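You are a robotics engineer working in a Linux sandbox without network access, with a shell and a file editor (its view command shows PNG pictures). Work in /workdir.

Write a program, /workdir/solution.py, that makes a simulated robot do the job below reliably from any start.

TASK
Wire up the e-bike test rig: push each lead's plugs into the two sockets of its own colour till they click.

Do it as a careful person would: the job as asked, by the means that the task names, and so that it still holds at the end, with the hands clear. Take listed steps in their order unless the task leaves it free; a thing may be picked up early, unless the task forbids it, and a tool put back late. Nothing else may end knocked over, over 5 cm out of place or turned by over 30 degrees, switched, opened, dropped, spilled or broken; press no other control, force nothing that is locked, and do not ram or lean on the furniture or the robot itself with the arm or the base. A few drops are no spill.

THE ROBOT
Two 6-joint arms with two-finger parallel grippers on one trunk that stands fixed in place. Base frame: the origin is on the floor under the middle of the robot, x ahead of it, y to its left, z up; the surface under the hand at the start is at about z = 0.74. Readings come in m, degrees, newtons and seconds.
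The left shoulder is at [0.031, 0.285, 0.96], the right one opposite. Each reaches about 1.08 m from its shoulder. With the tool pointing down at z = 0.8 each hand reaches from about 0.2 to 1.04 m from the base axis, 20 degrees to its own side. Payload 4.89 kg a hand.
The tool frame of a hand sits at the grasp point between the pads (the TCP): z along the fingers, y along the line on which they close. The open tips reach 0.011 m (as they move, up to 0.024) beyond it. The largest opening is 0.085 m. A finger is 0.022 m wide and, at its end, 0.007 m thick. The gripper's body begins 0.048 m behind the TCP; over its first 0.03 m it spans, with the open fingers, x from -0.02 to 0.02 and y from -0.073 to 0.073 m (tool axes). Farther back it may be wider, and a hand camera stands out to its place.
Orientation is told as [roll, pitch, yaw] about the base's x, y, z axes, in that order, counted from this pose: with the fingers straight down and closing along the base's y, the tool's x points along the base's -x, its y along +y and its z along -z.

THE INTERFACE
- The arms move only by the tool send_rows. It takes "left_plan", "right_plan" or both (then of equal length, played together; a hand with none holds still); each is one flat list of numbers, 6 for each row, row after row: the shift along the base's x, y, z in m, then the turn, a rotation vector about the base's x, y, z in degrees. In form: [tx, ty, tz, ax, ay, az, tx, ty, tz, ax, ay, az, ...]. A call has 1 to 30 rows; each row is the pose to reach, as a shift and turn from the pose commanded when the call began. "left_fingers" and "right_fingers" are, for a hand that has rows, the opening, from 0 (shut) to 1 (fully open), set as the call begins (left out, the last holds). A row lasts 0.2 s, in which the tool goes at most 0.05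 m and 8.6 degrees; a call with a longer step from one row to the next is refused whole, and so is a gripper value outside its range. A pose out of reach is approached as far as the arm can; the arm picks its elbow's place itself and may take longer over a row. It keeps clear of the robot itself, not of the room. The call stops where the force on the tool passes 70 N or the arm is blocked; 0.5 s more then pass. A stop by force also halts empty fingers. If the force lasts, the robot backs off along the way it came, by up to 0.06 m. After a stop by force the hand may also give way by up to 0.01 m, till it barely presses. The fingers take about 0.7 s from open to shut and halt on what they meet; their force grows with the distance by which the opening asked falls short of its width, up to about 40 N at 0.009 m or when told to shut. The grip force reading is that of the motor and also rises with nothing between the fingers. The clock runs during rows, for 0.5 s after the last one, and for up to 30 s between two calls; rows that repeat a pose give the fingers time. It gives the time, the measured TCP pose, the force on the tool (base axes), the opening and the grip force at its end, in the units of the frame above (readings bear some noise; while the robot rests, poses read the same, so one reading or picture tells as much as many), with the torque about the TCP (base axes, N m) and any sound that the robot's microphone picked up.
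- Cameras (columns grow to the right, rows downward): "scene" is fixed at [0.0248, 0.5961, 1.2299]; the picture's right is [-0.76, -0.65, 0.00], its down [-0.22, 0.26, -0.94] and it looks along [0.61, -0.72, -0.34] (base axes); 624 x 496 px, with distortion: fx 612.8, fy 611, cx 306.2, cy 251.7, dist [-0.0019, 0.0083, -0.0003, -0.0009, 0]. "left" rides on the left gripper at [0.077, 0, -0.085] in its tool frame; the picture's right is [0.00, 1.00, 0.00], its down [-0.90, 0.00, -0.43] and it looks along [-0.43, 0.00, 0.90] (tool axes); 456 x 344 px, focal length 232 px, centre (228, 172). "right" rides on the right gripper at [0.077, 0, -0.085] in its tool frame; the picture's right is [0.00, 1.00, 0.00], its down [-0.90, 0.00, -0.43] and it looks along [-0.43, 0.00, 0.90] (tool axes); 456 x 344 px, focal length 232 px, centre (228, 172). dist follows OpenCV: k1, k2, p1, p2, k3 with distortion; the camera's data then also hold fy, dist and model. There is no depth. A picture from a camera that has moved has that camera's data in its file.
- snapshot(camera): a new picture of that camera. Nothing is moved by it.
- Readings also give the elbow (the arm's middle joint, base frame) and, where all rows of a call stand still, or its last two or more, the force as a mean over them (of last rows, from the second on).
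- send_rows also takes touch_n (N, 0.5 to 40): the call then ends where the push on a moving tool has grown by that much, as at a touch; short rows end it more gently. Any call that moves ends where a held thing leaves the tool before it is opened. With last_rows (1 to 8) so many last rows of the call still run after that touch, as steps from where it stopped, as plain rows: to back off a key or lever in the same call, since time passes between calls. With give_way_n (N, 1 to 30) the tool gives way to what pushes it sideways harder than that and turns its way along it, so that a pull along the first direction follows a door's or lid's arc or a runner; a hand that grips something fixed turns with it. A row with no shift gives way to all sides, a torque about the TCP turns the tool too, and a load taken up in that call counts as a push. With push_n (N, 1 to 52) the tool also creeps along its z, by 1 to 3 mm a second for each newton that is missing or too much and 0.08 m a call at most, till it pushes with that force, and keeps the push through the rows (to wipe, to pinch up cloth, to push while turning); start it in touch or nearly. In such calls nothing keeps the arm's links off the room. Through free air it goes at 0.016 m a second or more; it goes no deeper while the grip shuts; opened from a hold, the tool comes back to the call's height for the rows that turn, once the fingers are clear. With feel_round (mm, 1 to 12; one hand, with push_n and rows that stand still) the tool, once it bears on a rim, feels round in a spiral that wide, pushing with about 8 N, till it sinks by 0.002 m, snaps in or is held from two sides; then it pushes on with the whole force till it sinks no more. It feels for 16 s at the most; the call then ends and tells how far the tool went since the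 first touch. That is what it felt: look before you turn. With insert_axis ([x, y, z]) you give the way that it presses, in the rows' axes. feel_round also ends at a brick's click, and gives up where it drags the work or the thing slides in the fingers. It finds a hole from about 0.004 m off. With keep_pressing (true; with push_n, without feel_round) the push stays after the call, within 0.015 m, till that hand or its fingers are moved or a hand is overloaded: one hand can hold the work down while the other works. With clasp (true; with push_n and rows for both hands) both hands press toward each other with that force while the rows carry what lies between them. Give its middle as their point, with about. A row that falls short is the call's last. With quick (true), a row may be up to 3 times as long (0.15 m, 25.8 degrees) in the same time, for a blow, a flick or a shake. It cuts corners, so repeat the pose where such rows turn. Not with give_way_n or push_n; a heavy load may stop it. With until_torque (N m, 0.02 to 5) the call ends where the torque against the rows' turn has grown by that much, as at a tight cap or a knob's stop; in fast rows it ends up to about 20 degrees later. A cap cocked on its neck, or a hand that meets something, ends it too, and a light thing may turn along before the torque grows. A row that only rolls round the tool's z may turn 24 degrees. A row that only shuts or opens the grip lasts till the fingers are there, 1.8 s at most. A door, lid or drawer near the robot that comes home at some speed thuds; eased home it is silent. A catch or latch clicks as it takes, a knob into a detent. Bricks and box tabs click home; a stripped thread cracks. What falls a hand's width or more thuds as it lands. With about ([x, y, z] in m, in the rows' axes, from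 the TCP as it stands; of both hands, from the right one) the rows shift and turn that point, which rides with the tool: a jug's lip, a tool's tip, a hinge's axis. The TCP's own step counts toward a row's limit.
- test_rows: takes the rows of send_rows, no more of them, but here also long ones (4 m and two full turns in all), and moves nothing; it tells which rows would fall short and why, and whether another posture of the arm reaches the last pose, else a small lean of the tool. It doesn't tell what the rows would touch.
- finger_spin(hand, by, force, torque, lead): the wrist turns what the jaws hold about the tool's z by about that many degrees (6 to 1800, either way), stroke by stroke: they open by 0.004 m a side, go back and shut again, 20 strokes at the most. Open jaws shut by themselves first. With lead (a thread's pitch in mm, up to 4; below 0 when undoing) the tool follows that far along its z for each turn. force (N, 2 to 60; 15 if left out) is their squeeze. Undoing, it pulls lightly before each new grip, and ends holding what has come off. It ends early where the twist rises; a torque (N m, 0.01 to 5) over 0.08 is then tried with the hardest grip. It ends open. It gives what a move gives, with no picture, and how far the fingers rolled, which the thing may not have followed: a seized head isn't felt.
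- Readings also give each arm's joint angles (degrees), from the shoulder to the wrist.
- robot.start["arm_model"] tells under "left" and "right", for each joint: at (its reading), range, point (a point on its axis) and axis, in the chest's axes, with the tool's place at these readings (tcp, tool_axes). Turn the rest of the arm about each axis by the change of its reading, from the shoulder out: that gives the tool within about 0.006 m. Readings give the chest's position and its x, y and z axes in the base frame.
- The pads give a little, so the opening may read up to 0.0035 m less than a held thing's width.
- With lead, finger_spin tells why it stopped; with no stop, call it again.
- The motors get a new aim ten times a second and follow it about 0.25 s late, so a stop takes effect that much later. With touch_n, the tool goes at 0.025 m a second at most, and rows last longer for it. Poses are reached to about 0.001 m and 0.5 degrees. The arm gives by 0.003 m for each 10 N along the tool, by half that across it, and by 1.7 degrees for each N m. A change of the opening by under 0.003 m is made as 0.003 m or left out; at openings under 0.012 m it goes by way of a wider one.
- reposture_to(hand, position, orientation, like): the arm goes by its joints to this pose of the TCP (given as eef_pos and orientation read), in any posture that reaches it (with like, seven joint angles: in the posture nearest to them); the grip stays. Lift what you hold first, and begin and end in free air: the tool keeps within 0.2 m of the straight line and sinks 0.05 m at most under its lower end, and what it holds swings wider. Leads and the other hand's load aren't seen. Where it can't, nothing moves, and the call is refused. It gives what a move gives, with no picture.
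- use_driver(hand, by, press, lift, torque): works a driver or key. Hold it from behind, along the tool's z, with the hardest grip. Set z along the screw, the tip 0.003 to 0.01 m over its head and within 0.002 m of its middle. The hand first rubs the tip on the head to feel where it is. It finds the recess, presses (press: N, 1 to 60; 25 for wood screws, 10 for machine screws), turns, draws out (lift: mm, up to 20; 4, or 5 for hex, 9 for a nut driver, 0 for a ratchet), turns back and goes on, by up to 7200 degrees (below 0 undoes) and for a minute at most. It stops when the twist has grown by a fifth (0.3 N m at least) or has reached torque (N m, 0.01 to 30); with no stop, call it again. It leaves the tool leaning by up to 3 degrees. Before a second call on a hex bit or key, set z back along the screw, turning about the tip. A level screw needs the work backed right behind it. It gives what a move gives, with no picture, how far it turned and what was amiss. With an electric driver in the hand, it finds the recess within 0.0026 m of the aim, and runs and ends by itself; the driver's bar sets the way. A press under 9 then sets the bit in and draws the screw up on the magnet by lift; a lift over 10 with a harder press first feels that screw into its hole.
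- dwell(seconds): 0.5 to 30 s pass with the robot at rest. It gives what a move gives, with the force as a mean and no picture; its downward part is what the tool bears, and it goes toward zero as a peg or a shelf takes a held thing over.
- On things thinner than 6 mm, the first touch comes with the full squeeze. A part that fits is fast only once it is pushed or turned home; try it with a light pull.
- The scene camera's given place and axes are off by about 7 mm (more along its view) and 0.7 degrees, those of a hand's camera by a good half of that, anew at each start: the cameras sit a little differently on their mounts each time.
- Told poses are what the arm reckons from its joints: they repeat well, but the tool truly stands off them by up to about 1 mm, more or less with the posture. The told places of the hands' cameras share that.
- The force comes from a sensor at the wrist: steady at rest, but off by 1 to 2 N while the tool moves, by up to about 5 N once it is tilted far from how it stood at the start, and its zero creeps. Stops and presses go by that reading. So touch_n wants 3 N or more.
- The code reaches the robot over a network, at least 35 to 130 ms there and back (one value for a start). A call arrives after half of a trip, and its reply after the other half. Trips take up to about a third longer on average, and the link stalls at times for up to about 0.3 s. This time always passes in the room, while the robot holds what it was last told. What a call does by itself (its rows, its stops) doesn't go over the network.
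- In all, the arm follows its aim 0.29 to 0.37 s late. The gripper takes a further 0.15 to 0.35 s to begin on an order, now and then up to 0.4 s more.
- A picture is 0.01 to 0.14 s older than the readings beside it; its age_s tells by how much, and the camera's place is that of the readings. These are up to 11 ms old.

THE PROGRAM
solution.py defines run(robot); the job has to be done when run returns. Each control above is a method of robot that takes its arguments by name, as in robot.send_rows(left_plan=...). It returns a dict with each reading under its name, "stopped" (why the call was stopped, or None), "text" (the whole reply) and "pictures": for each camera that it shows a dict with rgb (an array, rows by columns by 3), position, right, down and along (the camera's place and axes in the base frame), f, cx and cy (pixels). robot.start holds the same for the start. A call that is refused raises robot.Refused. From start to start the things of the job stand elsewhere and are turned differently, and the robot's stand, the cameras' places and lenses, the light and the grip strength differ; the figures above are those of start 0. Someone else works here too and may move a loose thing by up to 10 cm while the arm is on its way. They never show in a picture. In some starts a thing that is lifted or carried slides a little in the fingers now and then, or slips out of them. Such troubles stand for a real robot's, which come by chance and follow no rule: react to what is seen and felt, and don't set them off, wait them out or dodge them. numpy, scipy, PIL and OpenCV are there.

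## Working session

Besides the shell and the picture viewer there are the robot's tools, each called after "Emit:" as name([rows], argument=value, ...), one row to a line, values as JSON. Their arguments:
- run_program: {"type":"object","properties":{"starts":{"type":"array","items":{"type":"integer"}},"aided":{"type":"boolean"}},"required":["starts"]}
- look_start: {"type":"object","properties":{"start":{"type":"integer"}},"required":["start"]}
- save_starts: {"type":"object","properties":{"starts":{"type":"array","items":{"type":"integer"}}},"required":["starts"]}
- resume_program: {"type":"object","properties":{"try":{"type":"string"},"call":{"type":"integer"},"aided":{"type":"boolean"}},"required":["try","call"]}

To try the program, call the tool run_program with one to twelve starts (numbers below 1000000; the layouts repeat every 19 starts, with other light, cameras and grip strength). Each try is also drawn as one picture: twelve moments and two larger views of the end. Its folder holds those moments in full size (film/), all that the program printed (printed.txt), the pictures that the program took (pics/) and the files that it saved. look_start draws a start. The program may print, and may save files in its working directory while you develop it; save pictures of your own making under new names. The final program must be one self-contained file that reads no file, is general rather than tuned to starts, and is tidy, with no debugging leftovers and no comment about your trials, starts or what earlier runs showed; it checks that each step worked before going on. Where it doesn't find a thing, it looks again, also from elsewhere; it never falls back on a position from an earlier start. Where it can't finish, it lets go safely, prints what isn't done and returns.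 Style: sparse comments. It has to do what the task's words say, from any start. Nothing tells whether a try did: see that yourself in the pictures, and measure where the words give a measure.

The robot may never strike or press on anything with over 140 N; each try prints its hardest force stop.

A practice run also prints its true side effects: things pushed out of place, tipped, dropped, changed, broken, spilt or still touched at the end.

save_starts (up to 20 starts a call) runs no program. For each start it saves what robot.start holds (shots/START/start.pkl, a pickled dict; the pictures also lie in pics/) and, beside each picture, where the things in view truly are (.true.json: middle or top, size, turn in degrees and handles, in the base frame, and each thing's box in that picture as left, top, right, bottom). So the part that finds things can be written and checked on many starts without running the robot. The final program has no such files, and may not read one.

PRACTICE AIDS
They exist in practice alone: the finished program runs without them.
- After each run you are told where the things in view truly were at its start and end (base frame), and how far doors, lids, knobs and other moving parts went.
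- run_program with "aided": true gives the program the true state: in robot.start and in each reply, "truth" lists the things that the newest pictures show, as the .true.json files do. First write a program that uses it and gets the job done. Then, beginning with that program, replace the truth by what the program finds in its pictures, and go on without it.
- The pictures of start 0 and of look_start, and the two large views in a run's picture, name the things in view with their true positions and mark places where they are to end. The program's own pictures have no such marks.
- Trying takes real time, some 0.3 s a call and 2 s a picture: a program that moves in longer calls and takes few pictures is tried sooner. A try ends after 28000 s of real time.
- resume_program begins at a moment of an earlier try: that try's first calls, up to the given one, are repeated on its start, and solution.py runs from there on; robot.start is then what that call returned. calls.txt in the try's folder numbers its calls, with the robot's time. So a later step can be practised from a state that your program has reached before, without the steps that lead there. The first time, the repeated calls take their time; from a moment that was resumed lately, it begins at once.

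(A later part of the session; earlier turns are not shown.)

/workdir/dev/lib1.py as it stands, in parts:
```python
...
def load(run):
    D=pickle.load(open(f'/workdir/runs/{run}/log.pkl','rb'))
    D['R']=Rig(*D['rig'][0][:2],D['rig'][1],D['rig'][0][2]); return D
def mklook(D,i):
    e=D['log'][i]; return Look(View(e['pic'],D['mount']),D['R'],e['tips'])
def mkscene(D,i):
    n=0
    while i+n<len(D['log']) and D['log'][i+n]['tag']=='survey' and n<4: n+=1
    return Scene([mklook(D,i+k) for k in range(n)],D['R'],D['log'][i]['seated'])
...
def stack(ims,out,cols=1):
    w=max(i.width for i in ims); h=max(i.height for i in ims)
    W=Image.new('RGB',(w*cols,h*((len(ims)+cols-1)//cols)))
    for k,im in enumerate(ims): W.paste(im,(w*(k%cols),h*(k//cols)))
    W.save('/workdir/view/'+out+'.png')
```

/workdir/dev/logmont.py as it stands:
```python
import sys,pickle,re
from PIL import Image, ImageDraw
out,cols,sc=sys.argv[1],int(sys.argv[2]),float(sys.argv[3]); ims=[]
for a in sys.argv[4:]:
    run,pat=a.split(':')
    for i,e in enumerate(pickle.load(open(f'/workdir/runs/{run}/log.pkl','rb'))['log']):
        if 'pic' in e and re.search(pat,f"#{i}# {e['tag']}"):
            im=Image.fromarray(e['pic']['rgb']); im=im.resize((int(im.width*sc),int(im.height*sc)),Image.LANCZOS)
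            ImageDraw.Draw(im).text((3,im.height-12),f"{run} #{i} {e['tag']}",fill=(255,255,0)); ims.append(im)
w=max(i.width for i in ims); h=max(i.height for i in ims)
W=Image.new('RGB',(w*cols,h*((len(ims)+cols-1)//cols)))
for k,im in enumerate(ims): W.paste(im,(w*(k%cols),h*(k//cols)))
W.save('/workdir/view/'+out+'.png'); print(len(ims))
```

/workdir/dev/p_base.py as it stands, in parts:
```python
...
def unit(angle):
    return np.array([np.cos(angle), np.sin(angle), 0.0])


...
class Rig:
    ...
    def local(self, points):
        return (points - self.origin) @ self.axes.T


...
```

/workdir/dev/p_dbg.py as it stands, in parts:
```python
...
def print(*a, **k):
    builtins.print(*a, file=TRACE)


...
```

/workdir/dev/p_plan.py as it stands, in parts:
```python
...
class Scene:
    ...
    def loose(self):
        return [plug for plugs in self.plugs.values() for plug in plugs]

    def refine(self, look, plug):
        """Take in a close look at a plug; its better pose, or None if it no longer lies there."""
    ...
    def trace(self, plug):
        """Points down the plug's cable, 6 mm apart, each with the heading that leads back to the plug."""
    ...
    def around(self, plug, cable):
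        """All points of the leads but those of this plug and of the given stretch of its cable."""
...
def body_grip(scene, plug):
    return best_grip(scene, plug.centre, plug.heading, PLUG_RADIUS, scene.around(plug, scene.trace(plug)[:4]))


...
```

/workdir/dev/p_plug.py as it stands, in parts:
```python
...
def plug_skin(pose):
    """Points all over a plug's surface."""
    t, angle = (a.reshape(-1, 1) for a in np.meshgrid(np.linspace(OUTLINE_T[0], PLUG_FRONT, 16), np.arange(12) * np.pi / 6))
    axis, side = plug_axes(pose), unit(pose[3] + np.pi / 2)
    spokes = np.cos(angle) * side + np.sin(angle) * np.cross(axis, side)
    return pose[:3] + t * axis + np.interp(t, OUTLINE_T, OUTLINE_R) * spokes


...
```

Emit:
run_program(starts=[1,2,3,4], aided=true)

```text
start 1: the program ran to its end; ended at 635 s after 362 calls; force stops 0; side effects: none; picture: runs/010_start1/film.png
truly, at the start (base frame, m): red lead middle [0.8, 0.1, 0.743]; red plug middle [0.854, 0.019, 0.746], turned -159.0 degrees; red plug middle [0.815, 0.004, 0.746], turned -159.0 degrees; purple lead middle [0.689, 0.187, 0.743]; purple plug middle [0.7, 0.09, 0.751], turned 177.0 degrees; purple plug middle [0.67, 0.094, 0.747], turned -180.0 degrees; green lead middle [0.54, 0.09, 0.743]; green plug middle [0.533, -0.007, 0.746], turned 164.0 degrees; green plug middle [0.493, 0.005, 0.746], turned 164.0 degrees; blue lead middle [0.682, 0.095, 0.743]; blue plug middle [0.664, 0.0, 0.746], turned 155.0 degrees; blue plug middle [0.624, 0.016, 0.746], turned 156.0 degrees; white lead middle [0.448, 0.156, 0.743]; white plug middle [0.438, 0.059, 0.746], turned 161.0 degrees; white plug middle [0.398, 0.072, 0.746], turned 161.0 degrees; yellow lead middle [0.291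, 0.174, 0.743]
truly, at the end (base frame, m): red lead middle [0.768, 0.038, 0.769]; red plug middle [0.87, -0.039, 0.78], turned -179.0 degrees; red plug middle [0.661, -0.038, 0.78], turned 177.0 degrees; purple lead middle [0.714, 0.045, 0.772]; purple plug middle [0.628, -0.039, 0.78], turned 0.0 degrees; purple plug middle [0.8, -0.039, 0.78], turned 1.0 degrees; green lead middle [0.645, 0.046, 0.772]; green plug middle [0.73, -0.039, 0.78], turned -179.0 degrees; green plug middle [0.564, -0.039, 0.78], turned 179.0 degrees; blue lead middle [0.515, 0.047, 0.766]; blue plug middle [0.596, -0.039, 0.78], turned -179.0 degrees; blue plug middle [0.43, -0.039, 0.78], turned 179.0 degrees; white lead middle [0.446, 0.044, 0.765]; white plug middle [0.532, -0.039, 0.779], turned 180.0 degrees; white plug middle [0.36, -0.039, 0.78], turned 179.0 degrees; yellow lead middle [0.395, 0.037, 0.771]
#99 call 362 t635 real 1626 seated 12
All twelve plugs are in.

start 2: the program ran to its end; ended at 912 s after 502 calls; force stops 0; side effects: none; picture: runs/010_start2/film.png
truly, at the start (base frame, m): red lead middle [0.865, 0.087, 0.743]; red plug middle [0.846, -0.009, 0.746], turned 156.0 degrees; red plug middle [0.808, 0.008, 0.746], turned 156.0 degrees; purple lead middle [0.706, 0.066, 0.743]; purple plug middle [0.732, -0.028, 0.746], turned -177.0 degrees; purple plug middle [0.69, -0.029, 0.746], turned -177.0 degrees; green lead middle [0.528, 0.101, 0.743]; green plug middle [0.542, 0.005, 0.746], turned 176.0 degrees; green plug middle [0.5, 0.008, 0.746], turned 176.0 degrees; blue lead middle [0.63, 0.09, 0.743]; blue plug middle [0.623, -0.007, 0.746], turned 163.0 degrees; blue plug middle [0.582, 0.005, 0.746], turned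 163.0 degrees; white lead middle [0.39, 0.076, 0.743]; white plug middle [0.422, -0.013, 0.746], turned -168.0 degrees; white plug middle [0.381, -0.022, 0.746], turned -168.0 degrees; yellow lead middle [0.304, 0.18, 0.743]
truly, at the end (base frame, m): red lead middle [0.765, 0.038, 0.768]; red plug middle [0.87, -0.039, 0.78], turned -179.0 degrees; red plug middle [0.661, -0.038, 0.78], turned 178.0 degrees; purple lead middle [0.727, 0.038, 0.766]; purple plug middle [0.8, -0.039, 0.78], turned 180.0 degrees; purple plug middle [0.629, -0.038, 0.78], turned 177.0 degrees; green lead middle [0.647, 0.046, 0.767]; green plug middle [0.73, -0.039, 0.78], turned -180.0 degrees; green plug middle [0.564, -0.039, 0.78], turned 180.0 degrees; blue lead middle [0.706, 0.058, 0.743]; blue plug middle [0.678, -0.032, 0.746], turned 150.0 degrees; blue plug middle [0.663, -0.027, 0.746], turned 164.0 degrees; white lead middle [0.406, 0.078, 0.743]; white plug middle [0.422, -0.014, 0.746], turned -175.0 degrees; white plug middle [0.407, -0.018, 0.746], turned -165.0 degrees; yellow lead middle [0.395, 0.035, 0.771]
   push | 18.0 9N  | 16.2 11N snap | 15.9 18N 
Not plugged in: blue, blue, white, white

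start 3: the program ran to its end; ended at 847 s after 490 calls; force stops 0; side effects: none; picture: runs/010_start3/film.png
truly, at the start (base frame, m): red lead middle [0.764, 0.398, 0.743]; red plug middle [0.846, 0.346, 0.746], turned -135.0 degrees; red plug middle [0.816, 0.316, 0.746], turned -135.0 degrees; purple lead middle [0.681, 0.349, 0.743]; purple plug middle [0.73, 0.265, 0.746], turned -162.0 degrees; purple plug middle [0.69, 0.253, 0.746], turned -162.0 degrees; green lead middle [0.574, 0.103, 0.743]; green plug middle [0.664, 0.067, 0.746], turned -124.0 degrees; green plug middle [0.64, 0.032, 0.746], turned -124.0 degrees; blue lead middle [0.64, 0.199, 0.743]; blue plug middle [0.723, 0.149, 0.746], turned -134.0 degrees; blue plug middle [0.694, 0.119, 0.746], turned -134.0 degrees; white lead middle [0.448, 0.008, 0.743]; white plug middle [0.54, -0.022, 0.746], turned -121.0 degrees; white plug middle [0.519, -0.059, 0.746], turned -121.0 degrees; yellow lead middle [0.389, -0.076, 0.743]
truly, at the end (base frame, m): red lead middle [0.762, 0.25, 0.77]; red plug middle [0.89, 0.27, 0.779], turned -134.0 degrees; red plug middle [0.742, 0.121, 0.78], turned -136.0 degrees; purple lead middle [0.72, 0.219, 0.767]; purple plug middle [0.84, 0.22, 0.78], turned -135.0 degrees; purple plug middle [0.719, 0.099, 0.78], turned -136.0 degrees; green lead middle [0.671, 0.169, 0.765]; green plug middle [0.791, 0.17, 0.78], turned -134.0 degrees; green plug middle [0.674, 0.053, 0.78], turned -135.0 degrees; blue lead middle [0.578, 0.079, 0.769]; blue plug middle [0.695, 0.075, 0.78], turned -132.0 degrees; blue plug middle [0.579, -0.04, 0.78], turned -138.0 degrees; white lead middle [0.532, 0.028, 0.763]; white plug middle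 [0.651, 0.031, 0.78], turned -134.0 degrees; white plug middle [0.529, -0.091, 0.779], turned -135.0 degrees; yellow lead middle [0.501, -0.013, 0.767]
#134 call 490 t847 real 2152 seated 12
All twelve plugs are in.

start 4: the program ran to its end; ended at 591 s after 350 calls; force stops 2, the hardest at 110 N; side effects: none; picture: runs/010_start4/film.png
truly, at the start (base frame, m): red lead middle [0.827, 0.069, 0.743]; red plug middle [0.889, -0.006, 0.746], turned -153.0 degrees; red plug middle [0.852, -0.025, 0.746], turned -153.0 degrees; purple lead middle [0.704, 0.175, 0.743]; purple plug middle [0.741, 0.082, 0.746], turned -172.0 degrees; purple plug middle [0.683, 0.079, 0.747], turned -179.0 degrees; green lead middle [0.465, 0.1, 0.743]; green plug middle [0.521, 0.021, 0.746], turned -157.0 degrees; green plug middle [0.482, 0.004, 0.746], turned -157.0 degrees; blue lead middle [0.688, 0.071, 0.743]; blue plug middle [0.659, -0.022, 0.746], turned 150.0 degrees; blue plug middle [0.623, -0.001, 0.746], turned 150.0 degrees; white lead middle [0.387, 0.14, 0.743]; white plug middle [0.43, 0.053, 0.746], turned -166.0 degrees; white plug middle [0.39, 0.043, 0.746], turned -166.0 degrees; yellow lead middle [0.295, 0.139, 0.743]
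truly, at the end (base frame, m): red lead middle [0.766, 0.037, 0.771]; red plug middle [0.87, -0.039, 0.78], turned 180.0 degrees; red plug middle [0.66, -0.039, 0.78], turned 179.0 degrees; purple lead middle [0.713, 0.045, 0.766]; purple plug middle [0.8, -0.039, 0.78], turned -180.0 degrees; purple plug middle [0.628, -0.039, 0.78], turned 180.0 degrees; green lead middle [0.629, 0.042, 0.766]; green plug middle [0.731, -0.037, 0.78], turned 179.0 degrees; green plug middle [0.564, -0.034, 0.779], turned -180.0 degrees; blue lead middle [0.519, 0.046, 0.77]; blue plug middle [0.596, -0.039, 0.78], turned -180.0 degrees; blue plug middle [0.43, -0.039, 0.78], turned 179.0 degrees; white lead middle [0.446, 0.045, 0.767]; white plug middle [0.532, -0.039, 0.78], turned 180.0 degrees; white plug middle [0.36, -0.039, 0.78], turned 179.0 degrees; yellow lead middle [0.394, 0.038, 0.773]
#94 call 350 t591 real 1515 seated 12
All twelve plugs are in.
```

```bash
cd /workdir; for k in 1 2 3 4; do echo == $k; grep -c 'shift r' runs/010_start$k/trace.txt; grep -E '!!|miss|MISSING|LOST|GONE|blocked|failed|no ' runs/010_start$k/trace.txt | cut -c1-160 | head -20; done
```

```text
== 1
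3
== 2
15
   !! t359 touch F [-0.9, -0.6, 0.5]
   !! t381 out of reach F [-1.6, -0.5, -1.3]
   !! t382 out of reach F [-1.4, -0.2, -1.4]
   !! t383 out of reach F [-1.8, -0.6, -1.1]
   !! t384 out of reach F [-1.5, -0.4, -1.2]
   !! t500 touch F [-1.1, -0.3, 0.8]
   !! t532 touch F [-0.2, -0.5, 0.1]
   blocked, short 5.6
   !! t832 touch F [-0.7, -0.1, 1.4]
== 3
8
   !! t121 touch F [1.8, -0.1, 0.8]
   blocked, short 3.2
   !! t151 touch F [1.1, -0.2, 0.8]
   !! t189 touch F [1.0, 0.0, 0.5]
   blocked, short 3.2
   !! t280 heard: thud
   !! t785 touch F [0.5, -0.3, -0.4]
   !! t790 touch F [3.0, -2.1, -0.3]
== 4
2
   !! t256 touch F [0.9, -2.5, -0.4]
   !! t262 stopped in row 3 (left hand): the force on the tool passed its limit at 95 N (the readings are from after the stop); the commanded pose is now the me
   !! t263 stopped in row 3 (left hand): the force on the tool passed its limit at 110 N (the readings are from after the stop); the commanded pose is now the m
#40 call 155 t267 real 693 seated 5 MISSING ['yellow']
```

```bash
cd /workdir; sed -n '1,200p' runs/010_start4/trace.txt | cut -c1-170 | head -64
```

```text
rig [ 0.58  -0.054  0.741] 0.0 mount [ 0.311 -0.397 -2.536  0.362 -0.366 -0.4  ]
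#0 call 22 t29 real 58 seated 0
   gre(-60,76,7 22/-2 0.87) to 150 [r7 r11 p23 p21 b7 b11 g10 g5 w7 w7 y7 y7] err [-1.1  1.1  1.4]
   body grip at [-0.06   0.076  0.007] lean 15 open 25 aside 0.0 entry None cost 0.0
   short 0.5 width 12.8
   grip held [-0.2 -0.  21.2] true [-1.2  0.5 22.9] tilt 90
   pre roll 0 held [-0.2 -0.  21.2] true [-2.1 -0.1 22.6] tilt 91
   push | 20.9 14N  | 16.4 13N snap | 16.3 19N 
#7 call 44 t73 real 162 seated 1
   gre(-3,80,6 -57/-2 0.84) to -16 [r9 r13 p27 p23 b6 b9 g-46 w4 w5 y6 y6] err [1.2 0.6 1.2]
   body grip at [-0.003  0.08   0.006] lean 15 open 25 aside 0.0 entry None cost 0.0
   short 0.3 width 12.4
   grip held [-0.7 -0.  21.5] true [-1.6 -0.2 22.9] tilt 90
   pre roll 0 held [-0.7 -0.  21.5] true [-1.8  0.3 22.2] tilt 92
   push | 18.6 11N  | 15.8 12N snap | 15.5 19N 
#14 call 69 t114 real 259 seated 2
   whi(-190,97,6 15/0 0.90) to -220 [r9 r13 p27 p22 b6 b9 w4 w5 y6 y6] err [-0.3  0.3  1.2]
   body grip at [-0.19   0.097  0.006] lean 15 open 25 aside 0.0 entry None cost 0.0
   short 0.1 width 12.8
   grip held [ 0.2  0.  20.8] true [ 0.2  0.4 22. ] tilt 90
   pre roll 0 held [ 0.2  0.  20.8] true [-0.3 -0.5 21.8] tilt 89
   push | 16.9 8N snap | 15.6 14N 
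#21 call 94 t155 real 351 seated 3
   whi(-122,78,8 46/0 0.81) to -48 [r9 r13 p27 p22 b4 b7 w-45 y8 y19] err [-0.5  1.3  1.4]
   body grip at [-0.122  0.078  0.008] lean 15 open 25 aside 0.0 entry None cost 0.0
   short 0.2 width 13.2
   grip held [-0.2  0.  19.9] true [-1.1  0.1 21.6] tilt 90
   pre roll 0 held [-0.2  0.  19.9] true [-0.6  0.  22.1] tilt 90
   push | 19.2 14N  | 16.1 14N snap | 15.6 22N 
#28 call 116 t196 real 453 seated 4
   blu(43,53,6 -30/0 0.89) to -150 [r9 r13 p27 p21 b4 b7 y8 y4] err [-0.1  0.4  0.9]
   body grip at [0.043 0.053 0.006] lean 15 open 25 aside 0.0 entry None cost 0.0
   short 0.1 width 12.4
   grip held [-0.5  0.  21.3] true [-1.1 -0.1 22.4] tilt 90
   pre roll 0 held [-0.5  0.  21.3] true [-1.   0.1 22.6] tilt 90
   push | 20.1 17N  | 16.8 16N  | 15.4 20N snap | 15.2 29N 
#35 call 139 t239 real 590 seated 5
   blu(67,26,9 39/-9 0.91) to 16 [r4 r8 p5 p2 b-33 y5 y2] err [-1.   1.2  1.9]
   body grip None
   shift r2.3 cost 10.7 to [-0.019  0.124  0.032] grip at [0.041 0.059 0.014] lean 15 open 11 aside -1.5 entry None cost 1.6
   short -0.5 width 3.6
   !! t256 touch F [0.9, -2.5, -0.4]
   !! t262 stopped in row 3 (left hand): the force on the tool passed its limit at 95 N (the readings are from after the stop); the commanded pose is now the mea F [19.2,
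   !! t263 stopped in row 3 (left hand): the force on the tool passed its limit at 110 N (the readings are from after the stop); the commanded pose is now the me F [-1.2,
#40 call 155 t267 real 693 seated 5 MISSING ['yellow']
   blu(22,39,10 23/-14 0.73) to 16 [r4 r8 p4 p1 b-49] err [-1.1  0.4  0.9]
   body grip at [0.022 0.039 0.01 ] lean 15 open 25 aside 0.0 entry None cost 0.0
   short -0.5 width 12.8
   grip held [-1.  -0.  18.6] true [-1.5  0.4 19.7] tilt 77
   pre roll 0 held [-1.  -0.  18.6] true [-0.9  0.1 20. ] tilt 91
   push | 20.3 17N  | 17.8 17N  | 15.7 21N snap | 15.6 29N 
#47 call 184 t311 real 799 seated 6
   pur(157,131,6 34/0 0.91) to 220 [r4 r8 p5 p2 y5 y2] err [-0.4  0.4  0.7]
   body grip at [0.157 0.131 0.006] lean 15 open 25 aside 0.0 entry None cost 0.0
   short 0.3 width 12.4
   grip held [-0.  -0.  20.7] true [-0.4 -0.2 21.4] tilt 90
   pre roll 0 held [-0.  -0.  20.7] true [-0.9 -0.3 21.5] tilt 90
   push | 20.1 12N  | 17.4 13N snap | 15.7 17N 
#54 call 210 t354 real 902 seated 7
   pur(69,92,6 -60/0 0.90) to 48 [r1 r5 p-33 y5 y1] err [1.1 0.2 0.2]
   body grip at [0.069 0.092 0.006] lean 15 open 19 aside 1.5 entry 12 cost 17.7
   shift r2.3 cost 3.8 to [0.198 0.077 0.026] grip at [0.106 0.113 0.002] lean 15 open 17 aside 0.0 entry None cost 1.3
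   short -0.2 width 3.6
#59 call 226 t383 real 973 seated 7
```

```bash
cd /workdir; grep -vE 'grip held|pre roll|push|short' runs/010_start2/trace.txt | cut -c1-150 | sed 's/ grip at/ @/; s/aside/as/; s/entry/en/'| head -110
```

```text
rig [ 0.579 -0.055  0.741] -0.1 mount [0.879 0.201 0.016 0.033 0.473 6.044]
#0 call 22 t29 real 60 seated 0
   red(267,45,6 -24/0 0.94) to 290 [r8 r7 p9 p9 b9 b13 g14 g10 w8 w8 y7 y20] err [-0.6 -0.9  1.1]
   body @ [0.267 0.045 0.006] lean 15 open 25 as 0.0 en None cost 0.0
#7 call 45 t70 real 153 seated 1
   red(215,47,6 -27/0 0.94) to 80 [r-42 p7 p8 b9 b13 g14 g10 w8 w8 y7 y20] err [-0.6 -1.3  0.1]
   body @ [0.215 0.047 0.006] lean 15 open 25 as 0.0 en None cost 0.0
#14 call 67 t114 real 250 seated 2
   yel(-265,138,6 20/0 0.93) to -290 [p22 p8 b9 b13 g14 g10 w8 w8 y7 y20]
   body @ [-0.265  0.138  0.006] lean 15 open 25 as 0.0 en None cost 0.0
#21 call 93 t158 real 356 seated 3
   yel(-226,152,6 20/0 0.90) to -80 [p22 p8 b8 b13 g17 g9 w7 w7 y-30]
   body @ [-0.226  0.152  0.006] lean 25 open 19 as -1.5 en None cost 12.1
   shift r2.3 cost 2.5 to [-0.256  0.079  0.026] @ [-0.242  0.191  0.002] lean 15 open 17 as 0.0 en None cost 1.3
#26 call 109 t192 real 433 seated 3
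   yel(-248,33,7 -18/10 0.74) to -80 [p22 p8 b9 b13 g17 g10 w7 w7 y-29]
   body @ [-0.248  0.033  0.007] lean 15 open 19 as 1.5 en None cost 14.1
   shift r2.3 cost 4.3 to [-0.255  0.097  0.026] @ [-0.233  0.09   0.002] lean 15 open 11 as 0.0 en None cost 1.9
#31 call 126 t225 real 507 seated 3
   yel(-256,30,7 -17/7 0.71) to -80 [p22 p8 b8 b13 g17 g9 w7 w7 y-29]
   body @ [-0.256  0.03   0.007] lean 15 open 19 as 1.5 en None cost 14.3
   shift r2.3 cost 4.5 to [-0.264  0.105  0.026] @ [-0.242  0.101  0.002] lean 15 open 17 as 0.0 en None cost 2.2
#36 call 143 t258 real 581 seated 3
   yel(-254,29,6 -17/6 0.69) to -80 [p22 p8 b9 b13 g17 g10 w7 w7 y-27]
   body @ [-0.254  0.029  0.006] lean 35 open 19 as 1.5 en None cost 14.0
   shift r2.3 cost 4.3 to [-0.218  0.135  0.026] @ [-0.248  0.129  0.002] lean 15 open 17 as 0.0 en None cost 3.0
#41 call 159 t291 real 662 seated 3
   yel(-190,41,10 4/9 0.76) to -80 [p22 p8 b9 b13 g17 g10 w22 w21 y-28]
   body @ [-0.19   0.041  0.01 ] lean 15 open 19 as -1.5 en None cost 15.8
   shift r2.3 cost 3.2 to [-0.268  0.105  0.026] @ [-0.21   0.115  0.002] lean 15 open 11 as -1.5 en None cost 2.5
#46 call 175 t323 real 736 seated 3
   yel(-243,37,11 -19/6 0.82) to -80 [p22 p8 b9 b13 g17 g10 w21 w21 y-29]
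   body @ [-0.243  0.037  0.011] lean 15 open 25 as 0.0 en None cost 0.0
   !! t359 touch F [-0.9, -0.6, 0.5]
#54 call 199 t371 real 867 seated 3
   yel(-150,70,6 23/0 0.89) to -80 [p22 p8 b9 b13 g17 g10 w21 w22 y-28]
   body @ [-0.15   0.07   0.006] lean 15 open 19 as 1.5 en None cost 17.7
   shift r2.3 cost 5.4 to [-0.225  0.131  0.026] @ [-0.213  0.147  0.002] lean 35 open 11 as 0.0 en -4 cost 4.8
   !! t381 out of reach F [-1.6, -0.5, -1.3]
   !! t382 out of reach F [-1.4, -0.2, -1.4]
   !! t383 out of reach F [-1.8, -0.6, -1.1]
   !! t384 out of reach F [-1.5, -0.4, -1.2]
#59 call 221 t408 real 946 seated 3
   yel(-147,57,6 27/0 0.89) to -80 [p22 p8 b9 b13 g17 g10 w21 w22 y-28]
   body @ [-0.147  0.057  0.006] lean 15 open 19 as 1.5 en None cost 17.0
   shift r2.3 cost 5.0 to [-0.221  0.138  0.027] @ [-0.212  0.134  0.002] lean 25 open 11 as 0.0 en -4 cost 4.6
#64 call 240 t443 real 1023 seated 3
   yel(-146,62,6 29/1 0.85) to -80 [p22 p8 b9 b13 g17 g10 w21 w22 y-28]
   body @ [-0.146  0.062  0.006] lean 15 open 19 as 1.5 en None cost 15.4
   shift r2.3 cost 9.4 to [-0.217  0.137  0.026] @ [-0.207  0.134  0.002] lean 35 open 11 as -1.5 en -8 cost 9.0
#69 call 259 t479 real 1103 seated 3
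   yel(-142,66,6 29/0 0.85) to -80 [p22 p8 b9 b13 g17 g10 w22 w21 y-29]
   body @ [-0.142  0.066  0.006] lean 25 open 19 as 1.5 en None cost 13.1
   shift r2.3 cost 13.4 to [-0.218  0.134  0.026] @ [-0.205  0.136  0.002] lean 35 open 11 as -1.5 en -4 cost 13.0
   !! t500 touch F [-1.1, -0.3, 0.8]
#74 call 279 t515 real 1187 seated 3
   yel(-145,65,6 25/1 0.83) to -80 [p22 p8 b9 b13 g17 g10 w22 w22 y-29]
   body @ [-0.145  0.065  0.006] lean 15 open 19 as 1.5 en None cost 13.5
   shift r6.3 cost 14.2 to [-0.124  0.101  0.026] @ [-0.145  0.065  0.006] lean 15 open 19 as 1.5 en None cost 13.5
   !! t532 touch F [-0.2, -0.5, 0.1]
#80 call 297 t543 real 1243 seated 3
   yel(-145,65,6 26/0 0.85) to -80 [p22 p8 b9 b13 g17 g10 w22 w22 y-25]
   body @ [-0.145  0.065  0.006] lean 15 open 19 as 1.5 en None cost 13.5
   shift r2.3 cost 17.4 to [-0.218  0.133  0.026] @ [-0.204  0.138  0.002] lean 35 open 11 as -1.5 en -8 cost 16.9
#85 call 316 t579 real 1321 seated 3
   yel(-138,66,6 35/0 0.86) to -80 [p22 p8 b9 b13 g17 g10 w22 w22 y-26]
   body @ [-0.138  0.066  0.006] lean 15 open 19 as 1.5 en None cost 12.0
   shift r6.3 cost 16.7 to [-0.124  0.101  0.026] @ [-0.138  0.066  0.006] lean 15 open 19 as 1.5 en None cost 16.0
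#90 call 332 t609 real 1377 seated 3
   yel(-121,96,7 48/-1 0.94) to -80 [p22 p8 b9 b13 g17 g10 w22 w22 y-43]
   body @ [-0.121  0.096  0.007] lean 15 open 25 as 0.0 en None cost 0.0
#97 call 357 t653 real 1466 seated 4
   pur(152,27,7 3/1 0.93) to 220 [p22 p8 b9 b13 g19 g10 w22 w22] err [-0.9 -0.6  1.8]
   body @ [0.152 0.027 0.007] lean 15 open 25 as 0.0 en None cost 0.0
#104 call 382 t694 real 1579 seated 5
   pur(115,24,7 -22/1 0.92) to 48 [p-44 b8 b16 g16 g6 w21 w20] err [-0.7 -0.5  2.1]
   body @ [0.115 0.024 0.007] lean 15 open 19 as -1.5 en None cost 0.2
#111 call 407 t737 real 1690 seated 6
   gre(-38,60,6 -4/-1 0.95) to 150 [b8 b31 g16 g6 w21 w20] err [-1.1  0.3  1.1]
   body @ [-0.038  0.06   0.006] lean 15 open 25 as 0.0 en None cost 0.0
#118 call 432 t783 real 1816 seated 7
   gre(-10,86,8 -58/-2 0.95) to -16 [b22 b32 g-30 w20 w20] err [ 0.1 -1.   0.3]
   body @ [-0.01   0.086  0.008] lean 15 open 19 as -1.5 en None cost 15.0
   shift r2.3 cost 6.1 to [0.132 0.106 0.026] @ [0.046 0.122 0.002] lean 35 open 11 as 0.0 en None cost 2.6
#123 call 449 t814 real 1906 seated 7
   gre(75,45,7 -32/0 0.93) to -16 [b27 b30 g-16 w22 w22] err [-0.4 -0.4  0.3]
   body @ [0.075 0.045 0.007] lean 25 open 19 as -1.5 en -40 cost 29.2
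   shift r2.3 cost 20.5 to [0.065 0.11  0.026] @ [0.1   0.087 0.002] lean 35 open 11 as -1.5 en -16 cost 16.1
   !! t832 touch F [-0.7, -0.1, 1.4]
#128 call 468 t846 real 2002 seated 7
   gre(77,49,7 -35/0 0.92) to -16 [b26 b29 g-17 w21 w22] err [ 0.5 -0.6  0.6]
   body @ [0.077 0.049 0.007] lean 25 open 19 as 1.5 en -40 cost 27.9
   shift r2.3 cost 11.5 to [0.086 0.157 0.027] @ [0.127 0.138 0.002] lean 25 open 11 as 1.5 en -32 cost 6.8
#133 call 487 t880 real 2095 seated 7
   gre(41,104,7 -67/-1 0.95) to -16 [b26 b30 g-41 w22 w22] err [-0.4 -0.6  0.6]
   body @ [0.041 0.104 0.007] lean 15 open 25 as 0.0 en None cost 0.0
Not plugged in: blue, blue, white, white
```

```bash
cd /workdir/dev; python - <<'E'
from PIL import Image, ImageDraw
import pickle
def pick(run,idx,crop=None):
    L=pickle.load(open(f'/workdir/runs/{run}/log.pkl','rb'))['log']; out=[]
    for i in idx:
        im=Image.fromarray(L[i]['pic']['rgb']).crop((48,0,408,270)).resize((450,338),Image.LANCZOS); ImageDraw.Draw(im).text((3,3),f"{run} #{i} {L[i]['tag']}",fill=(255,0,0)); out.append(im)
    return out
ims=pick('010_start2',[25,30,35,45,58,63,73,84])+pick('010_start4',[39,44,58,96])
W=Image.new('RGB',(450*4,338*3))
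for k,im in enumerate(ims): W.paste(im,(450*(k%4),338*(k//4)))
W.save('/workdir/view/a.png')
E
grep -A3 -B1 '^15[01] ' ../runs/010_start4/calls.txt | cut -c1-200 | head -12; grep 't26[23]' ../runs/010_start4/trace.txt
```

```text
149 261.7 s snapshot
150 262.8 s send_rows
151 262.8 s snapshot
152 264.9 s send_rows
153 265.0 s snapshot
154 266.7 s send_rows
   !! t262 stopped in row 3 (left hand): the force on the tool passed its limit at 95 N (the readings are from after the stop); the commanded pose is now the mea F [19.2, -14.7, -12.0]
   !! t263 stopped in row 3 (left hand): the force on the tool passed its limit at 110 N (the readings are from after the stop); the commanded pose is now the me F [-1.2, 1.5, -0.4]
```

View /workdir/view/a.png

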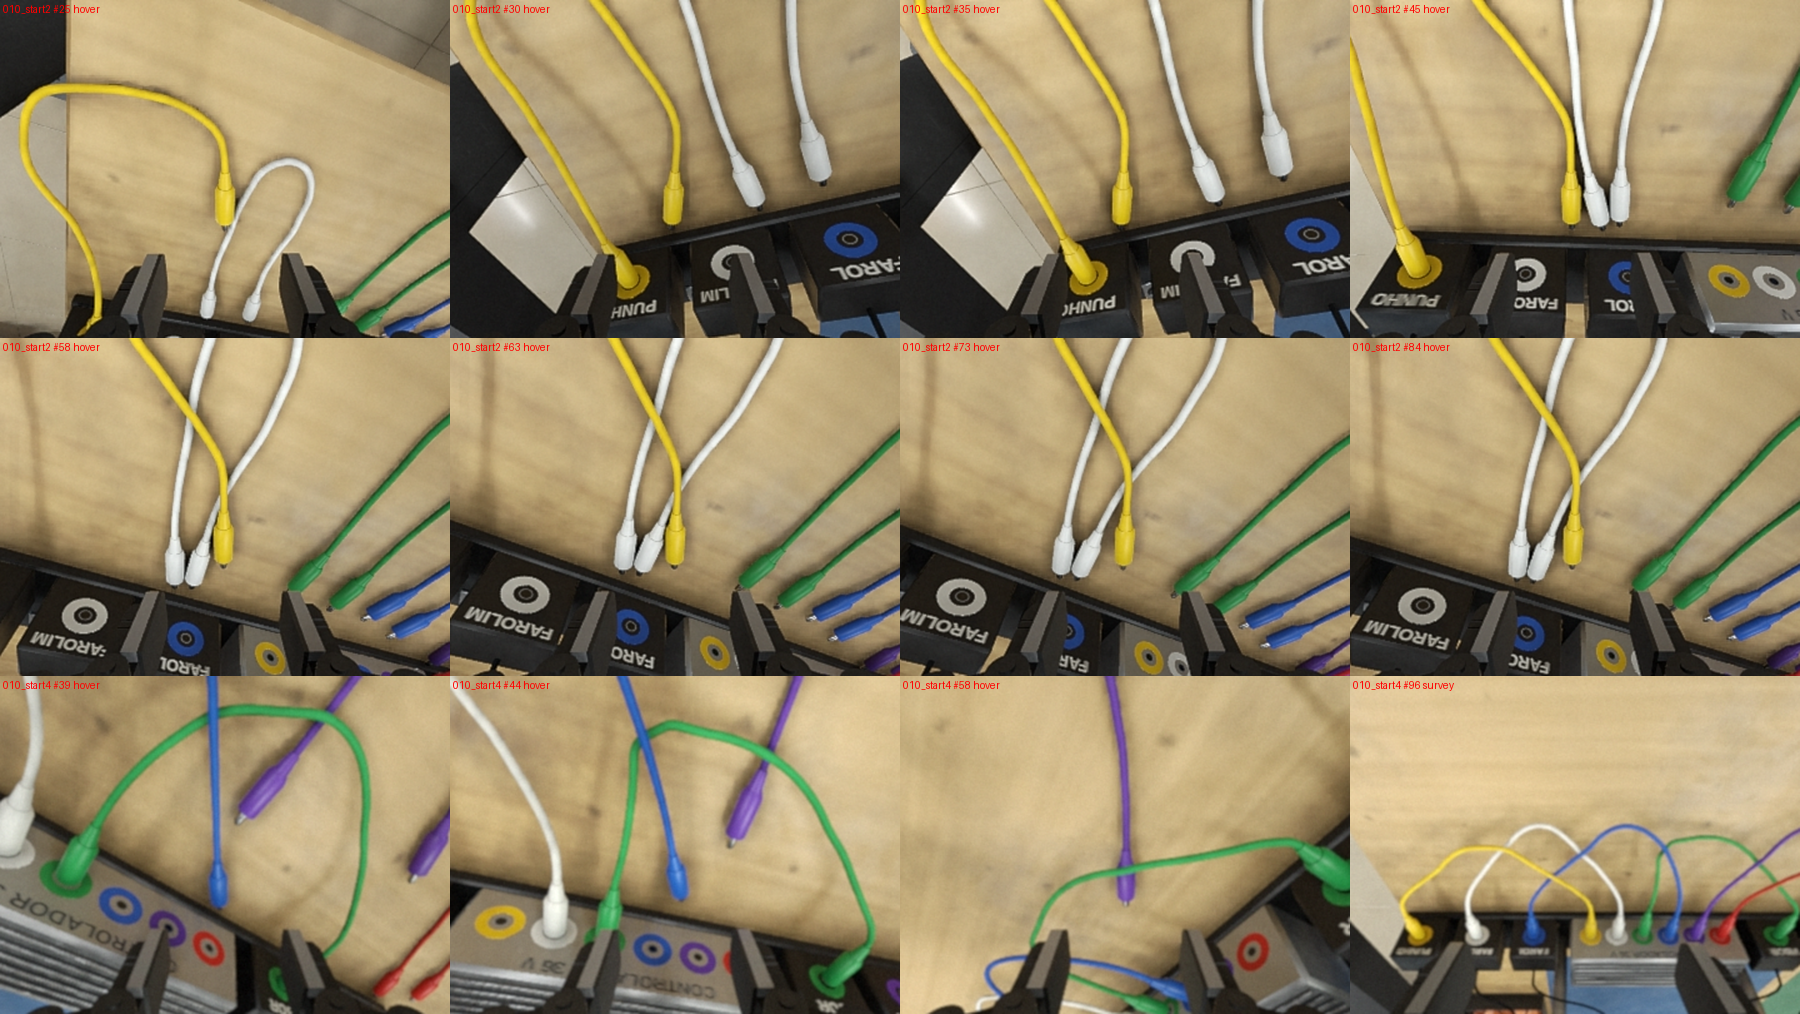

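```bash
cd /workdir/dev; python logmont.py a 3 1.3 '010_start4:#(39|40|41)#'; python - <<'E'
from lib1 import *
D=load('010_start4')
for i in (39,40,41,42): e=D['log'][i]; print(i,D['R'].local(e['p']),e['w'],e['call'],e['t'])
E
sed -n 139,152p ../runs/010_start4/calls.txt
```

```text
3
39 [0.052 0.053 0.101] 0.05 141 244.3
40 [-0.037  0.103  0.106] 0.0204 149 261.7
41 [-0.043  0.112  0.117] 0.0612 151 262.8
42 [0.12  0.107 0.195] 0.0848 153 264.9
139 239.2 s snapshot
140 244.3 s send_rows
141 244.4 s snapshot
142 246.6 s send_rows
143 250.2 s send_rows
144 251.9 s send_rows
145 255.9 s send_rows
146 257.6 s send_rows
147 259.9 s send_rows
148 261.7 s send_rows
149 261.7 s snapshot
150 262.8 s send_rows
151 262.8 s snapshot
152 264.9 s send_rows
```

View /workdir/view/a.png

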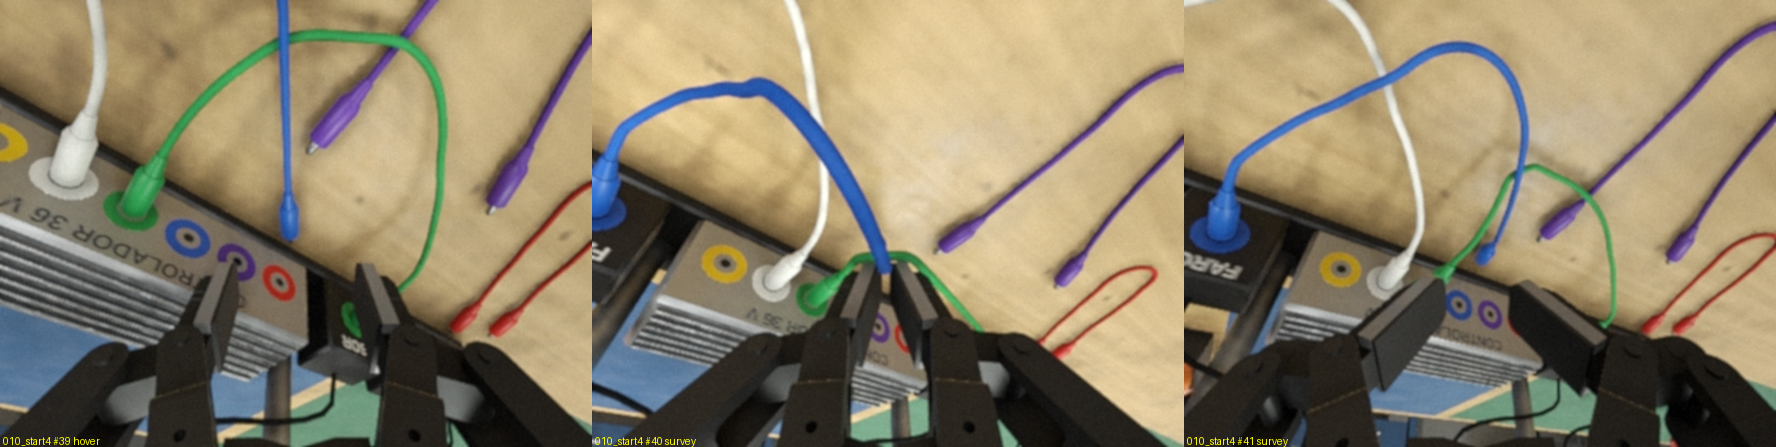

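```bash
cd /workdir/dev; cat >> lib1.py <<'E'
def hovered(D,i):
    """scene refined with hover look at index i, and the plug hovered over"""
    j=i-1
    while D['log'][j]['tag']!='survey': j-=1
    while j>0 and D['log'][j-1]['tag']=='survey' and D['log'][j-1]['seated']==D['log'][j]['seated'] and i-j<4: j-=1
    sc=mkscene(D,j); e=D['log'][i]; aim=e['p']+0.095*e['R'][:,2]
    p=min(sc.loose(),key=lambda p:np.linalg.norm(p.centre-aim))
    return sc,sc.refine(mklook(D,i),p) or p
def local_draw(sc,p,k=2800,size=440):
    """obstacles round a plug, plug heading down"""
    W=Image.new('RGB',(size,size),(30,30,30)); dr=ImageDraw.Draw(W); P=sc.around(p,sc.trace(p)[:4]); P=np.concatenate([P,sc.rigid]); P=P[np.argsort(P[:,2])]
    f,sd=unit(p.heading),unit(p.heading+np.pi/2)
    xy=lambda q:(size/2+(q-p.centre)@sd*k,size*0.6+(q-p.centre)@f*k)
    for q in P:
        h=(q[2]-sc.rig.bench); x,y=xy(q); c=[(60,60,255),(0,200,255),(0,220,0),(255,255,0),(255,128,0),(255,0,0),(255,0,255)][int(np.clip(h/0.0065,0,6))]
        dr.rectangle((x-1,y-1,x+1,y+1),fill=c)
    for q in plug_skin(p.pose): dr.point(xy(q),fill=(255,255,255))
    for q,_ in sc.trace(p): x,y=xy(q); dr.ellipse((x-2,y-2,x+2,y+2),outline=(255,255,255))
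    return W
E
cat > loc.py <<'E'
from lib1 import *
ims=[]
for a in sys.argv[1:]:
    run,ii=a.split(':'); D=load(run)
    for i in ii.split(','):
        sc,p=hovered(D,int(i)); g=body_grip(sc,p); im=local_draw(sc,p)
        ImageDraw.Draw(im).text((3,3),f"{run} #{i} {p.colour} cost {g and round(float(g.cost),1)} entry {g and g.entry} lean {g and g.lean} h {D['R'].local(p.centre)[2]*1e3:.1f} p {np.degrees(p.pitch):.0f}",fill=(255,255,255)); ims.append(im)
stack(ims,'a',4)
E
python loc.py 010_start2:25,30,35,58,63,122,127 010_start4:58
```

```text
(no output)
```

View /workdir/view/a.png

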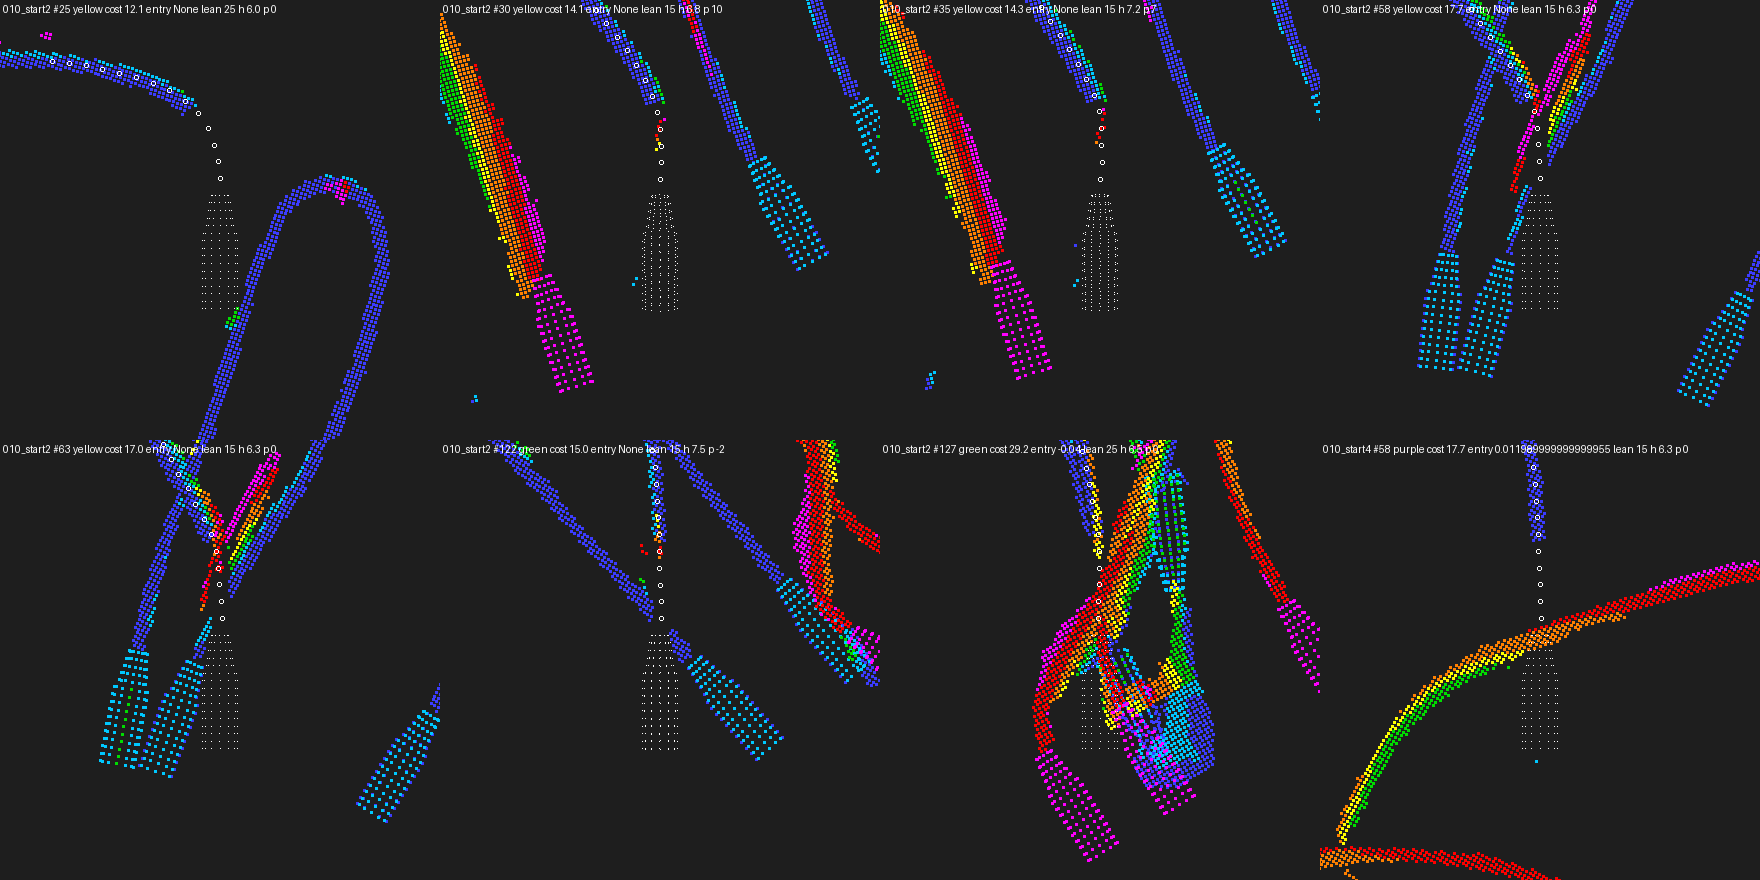

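```bash
cd /workdir; grep -B9 -A9 thud runs/010_start3/trace.txt | cut -c1-150; cat > dev/slides.py <<'E'
import sys,re,glob,numpy as np
for f in sorted(glob.glob('/workdir/runs/%s*/trace.txt'%sys.argv[1])):
    g=None; out=[]
    for l in open(f):
        m=re.search(r'(grip|pre roll \d+) held \[(.*?)\] true \[(.*?)\] tilt (\S+)',l)
        if m:
            t=np.array(m[3].split(),float)
            if m[1]=='grip': g=t
            else: out.append('%.0f/%s'%(np.linalg.norm(t-g),m[4]))
    print(f.split('/')[-2],' '.join(out))
E
python dev/slides.py 010
```

```text
   yel(-127,27,9 3/3 0.70) to -290 [r10 r14 p12 p12 b10 b14 g31 g9 w24 w24 y-26]
   body grip at [-0.127  0.027  0.009] lean 15 open 19 aside -1.5 entry None cost 14.0
   shift r2.3 cost 5.5 to [-0.119  0.133  0.026] grip at [-0.122  0.124  0.002] lean 15 open 11 aside 0.0 entry 16 cost 5.0
   short 0.1 width 0.0
#34 call 135 t235 real 562 seated 1
   yel(-134,27,8 -2/3 0.74) to -290 [r10 r14 p12 p12 b10 b14 g31 g9 w22 w24 y-29]
   body grip at [-0.134  0.027  0.008] lean 15 open 19 aside -1.5 entry None cost 0.8
   short -0.0 width 12.8
   push | 24.5 31N 
   !! t280 heard: thud
#42 call 163 t286 real 716 seated 1
   yel(-165,40,7 -3/0 0.83) to -290 [r10 r14 p12 p12 b10 b15 g31 g9 w22 w24 y-41]
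   body grip at [-0.165  0.04   0.007] lean 15 open 25 aside 0.0 entry None cost 0.0
   short -0.2 width 12.8
   push | 18.4 10N  | 16.1 14N snap | 15.8 23N 
#49 call 187 t330 real 829 seated 2
   gre(-14,33,7 11/-1 0.90) to 150 [r10 r14 p12 p12 b10 b14 g31 g9 w23 w24] err [0.2 0.6 0.6]
   body grip at [-0.014  0.033  0.007] lean 15 open 25 aside 0.0 entry None cost 0.0
   short -0.1 width 12.4
010_start1 1/91 1/90 0/91 0/91 1/90 1/91 1/90 1/90 1/90 1/90
010_start2 1/90 1/90 1/89 1/89 1/90 2/91
010_start3 1/90 0/91 0/90 1/92 1/90 1/90 1/90 0/92 0/90 1/89
010_start4 1/91 1/92 1/89 1/90 0/90 1/91 1/90 0/87 1/90 1/91
```

```bash
cd /workdir/dev; python - <<'E'
from lib1 import *
ims=[]
for run,idx in (('010_start3',[38,39,40,41]),('010_start2',[30,26]),('009_start0',[40,42])):
    D=load(run)
    for i in idx:
        L=mklook(D,i); e=D['log'][i]
        box=(138,70,318,250) if e['tag']!='survey' else (90,60,270,240)
        a=Image.fromarray(e['pic']['rgb']).crop(box).resize((450,450),Image.BICUBIC)
        b=Image.fromarray((L.tints['yellow']*255).astype(np.uint8)).convert('RGB').crop(box).resize((450,450),Image.BICUBIC)
        ImageDraw.Draw(a).text((3,3),f"{run} #{i} {e['tag']}",fill=(255,0,0)); ims+=[a,b]
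stack(ims[:12],'a',4)
E
```

```text
(no output)
```

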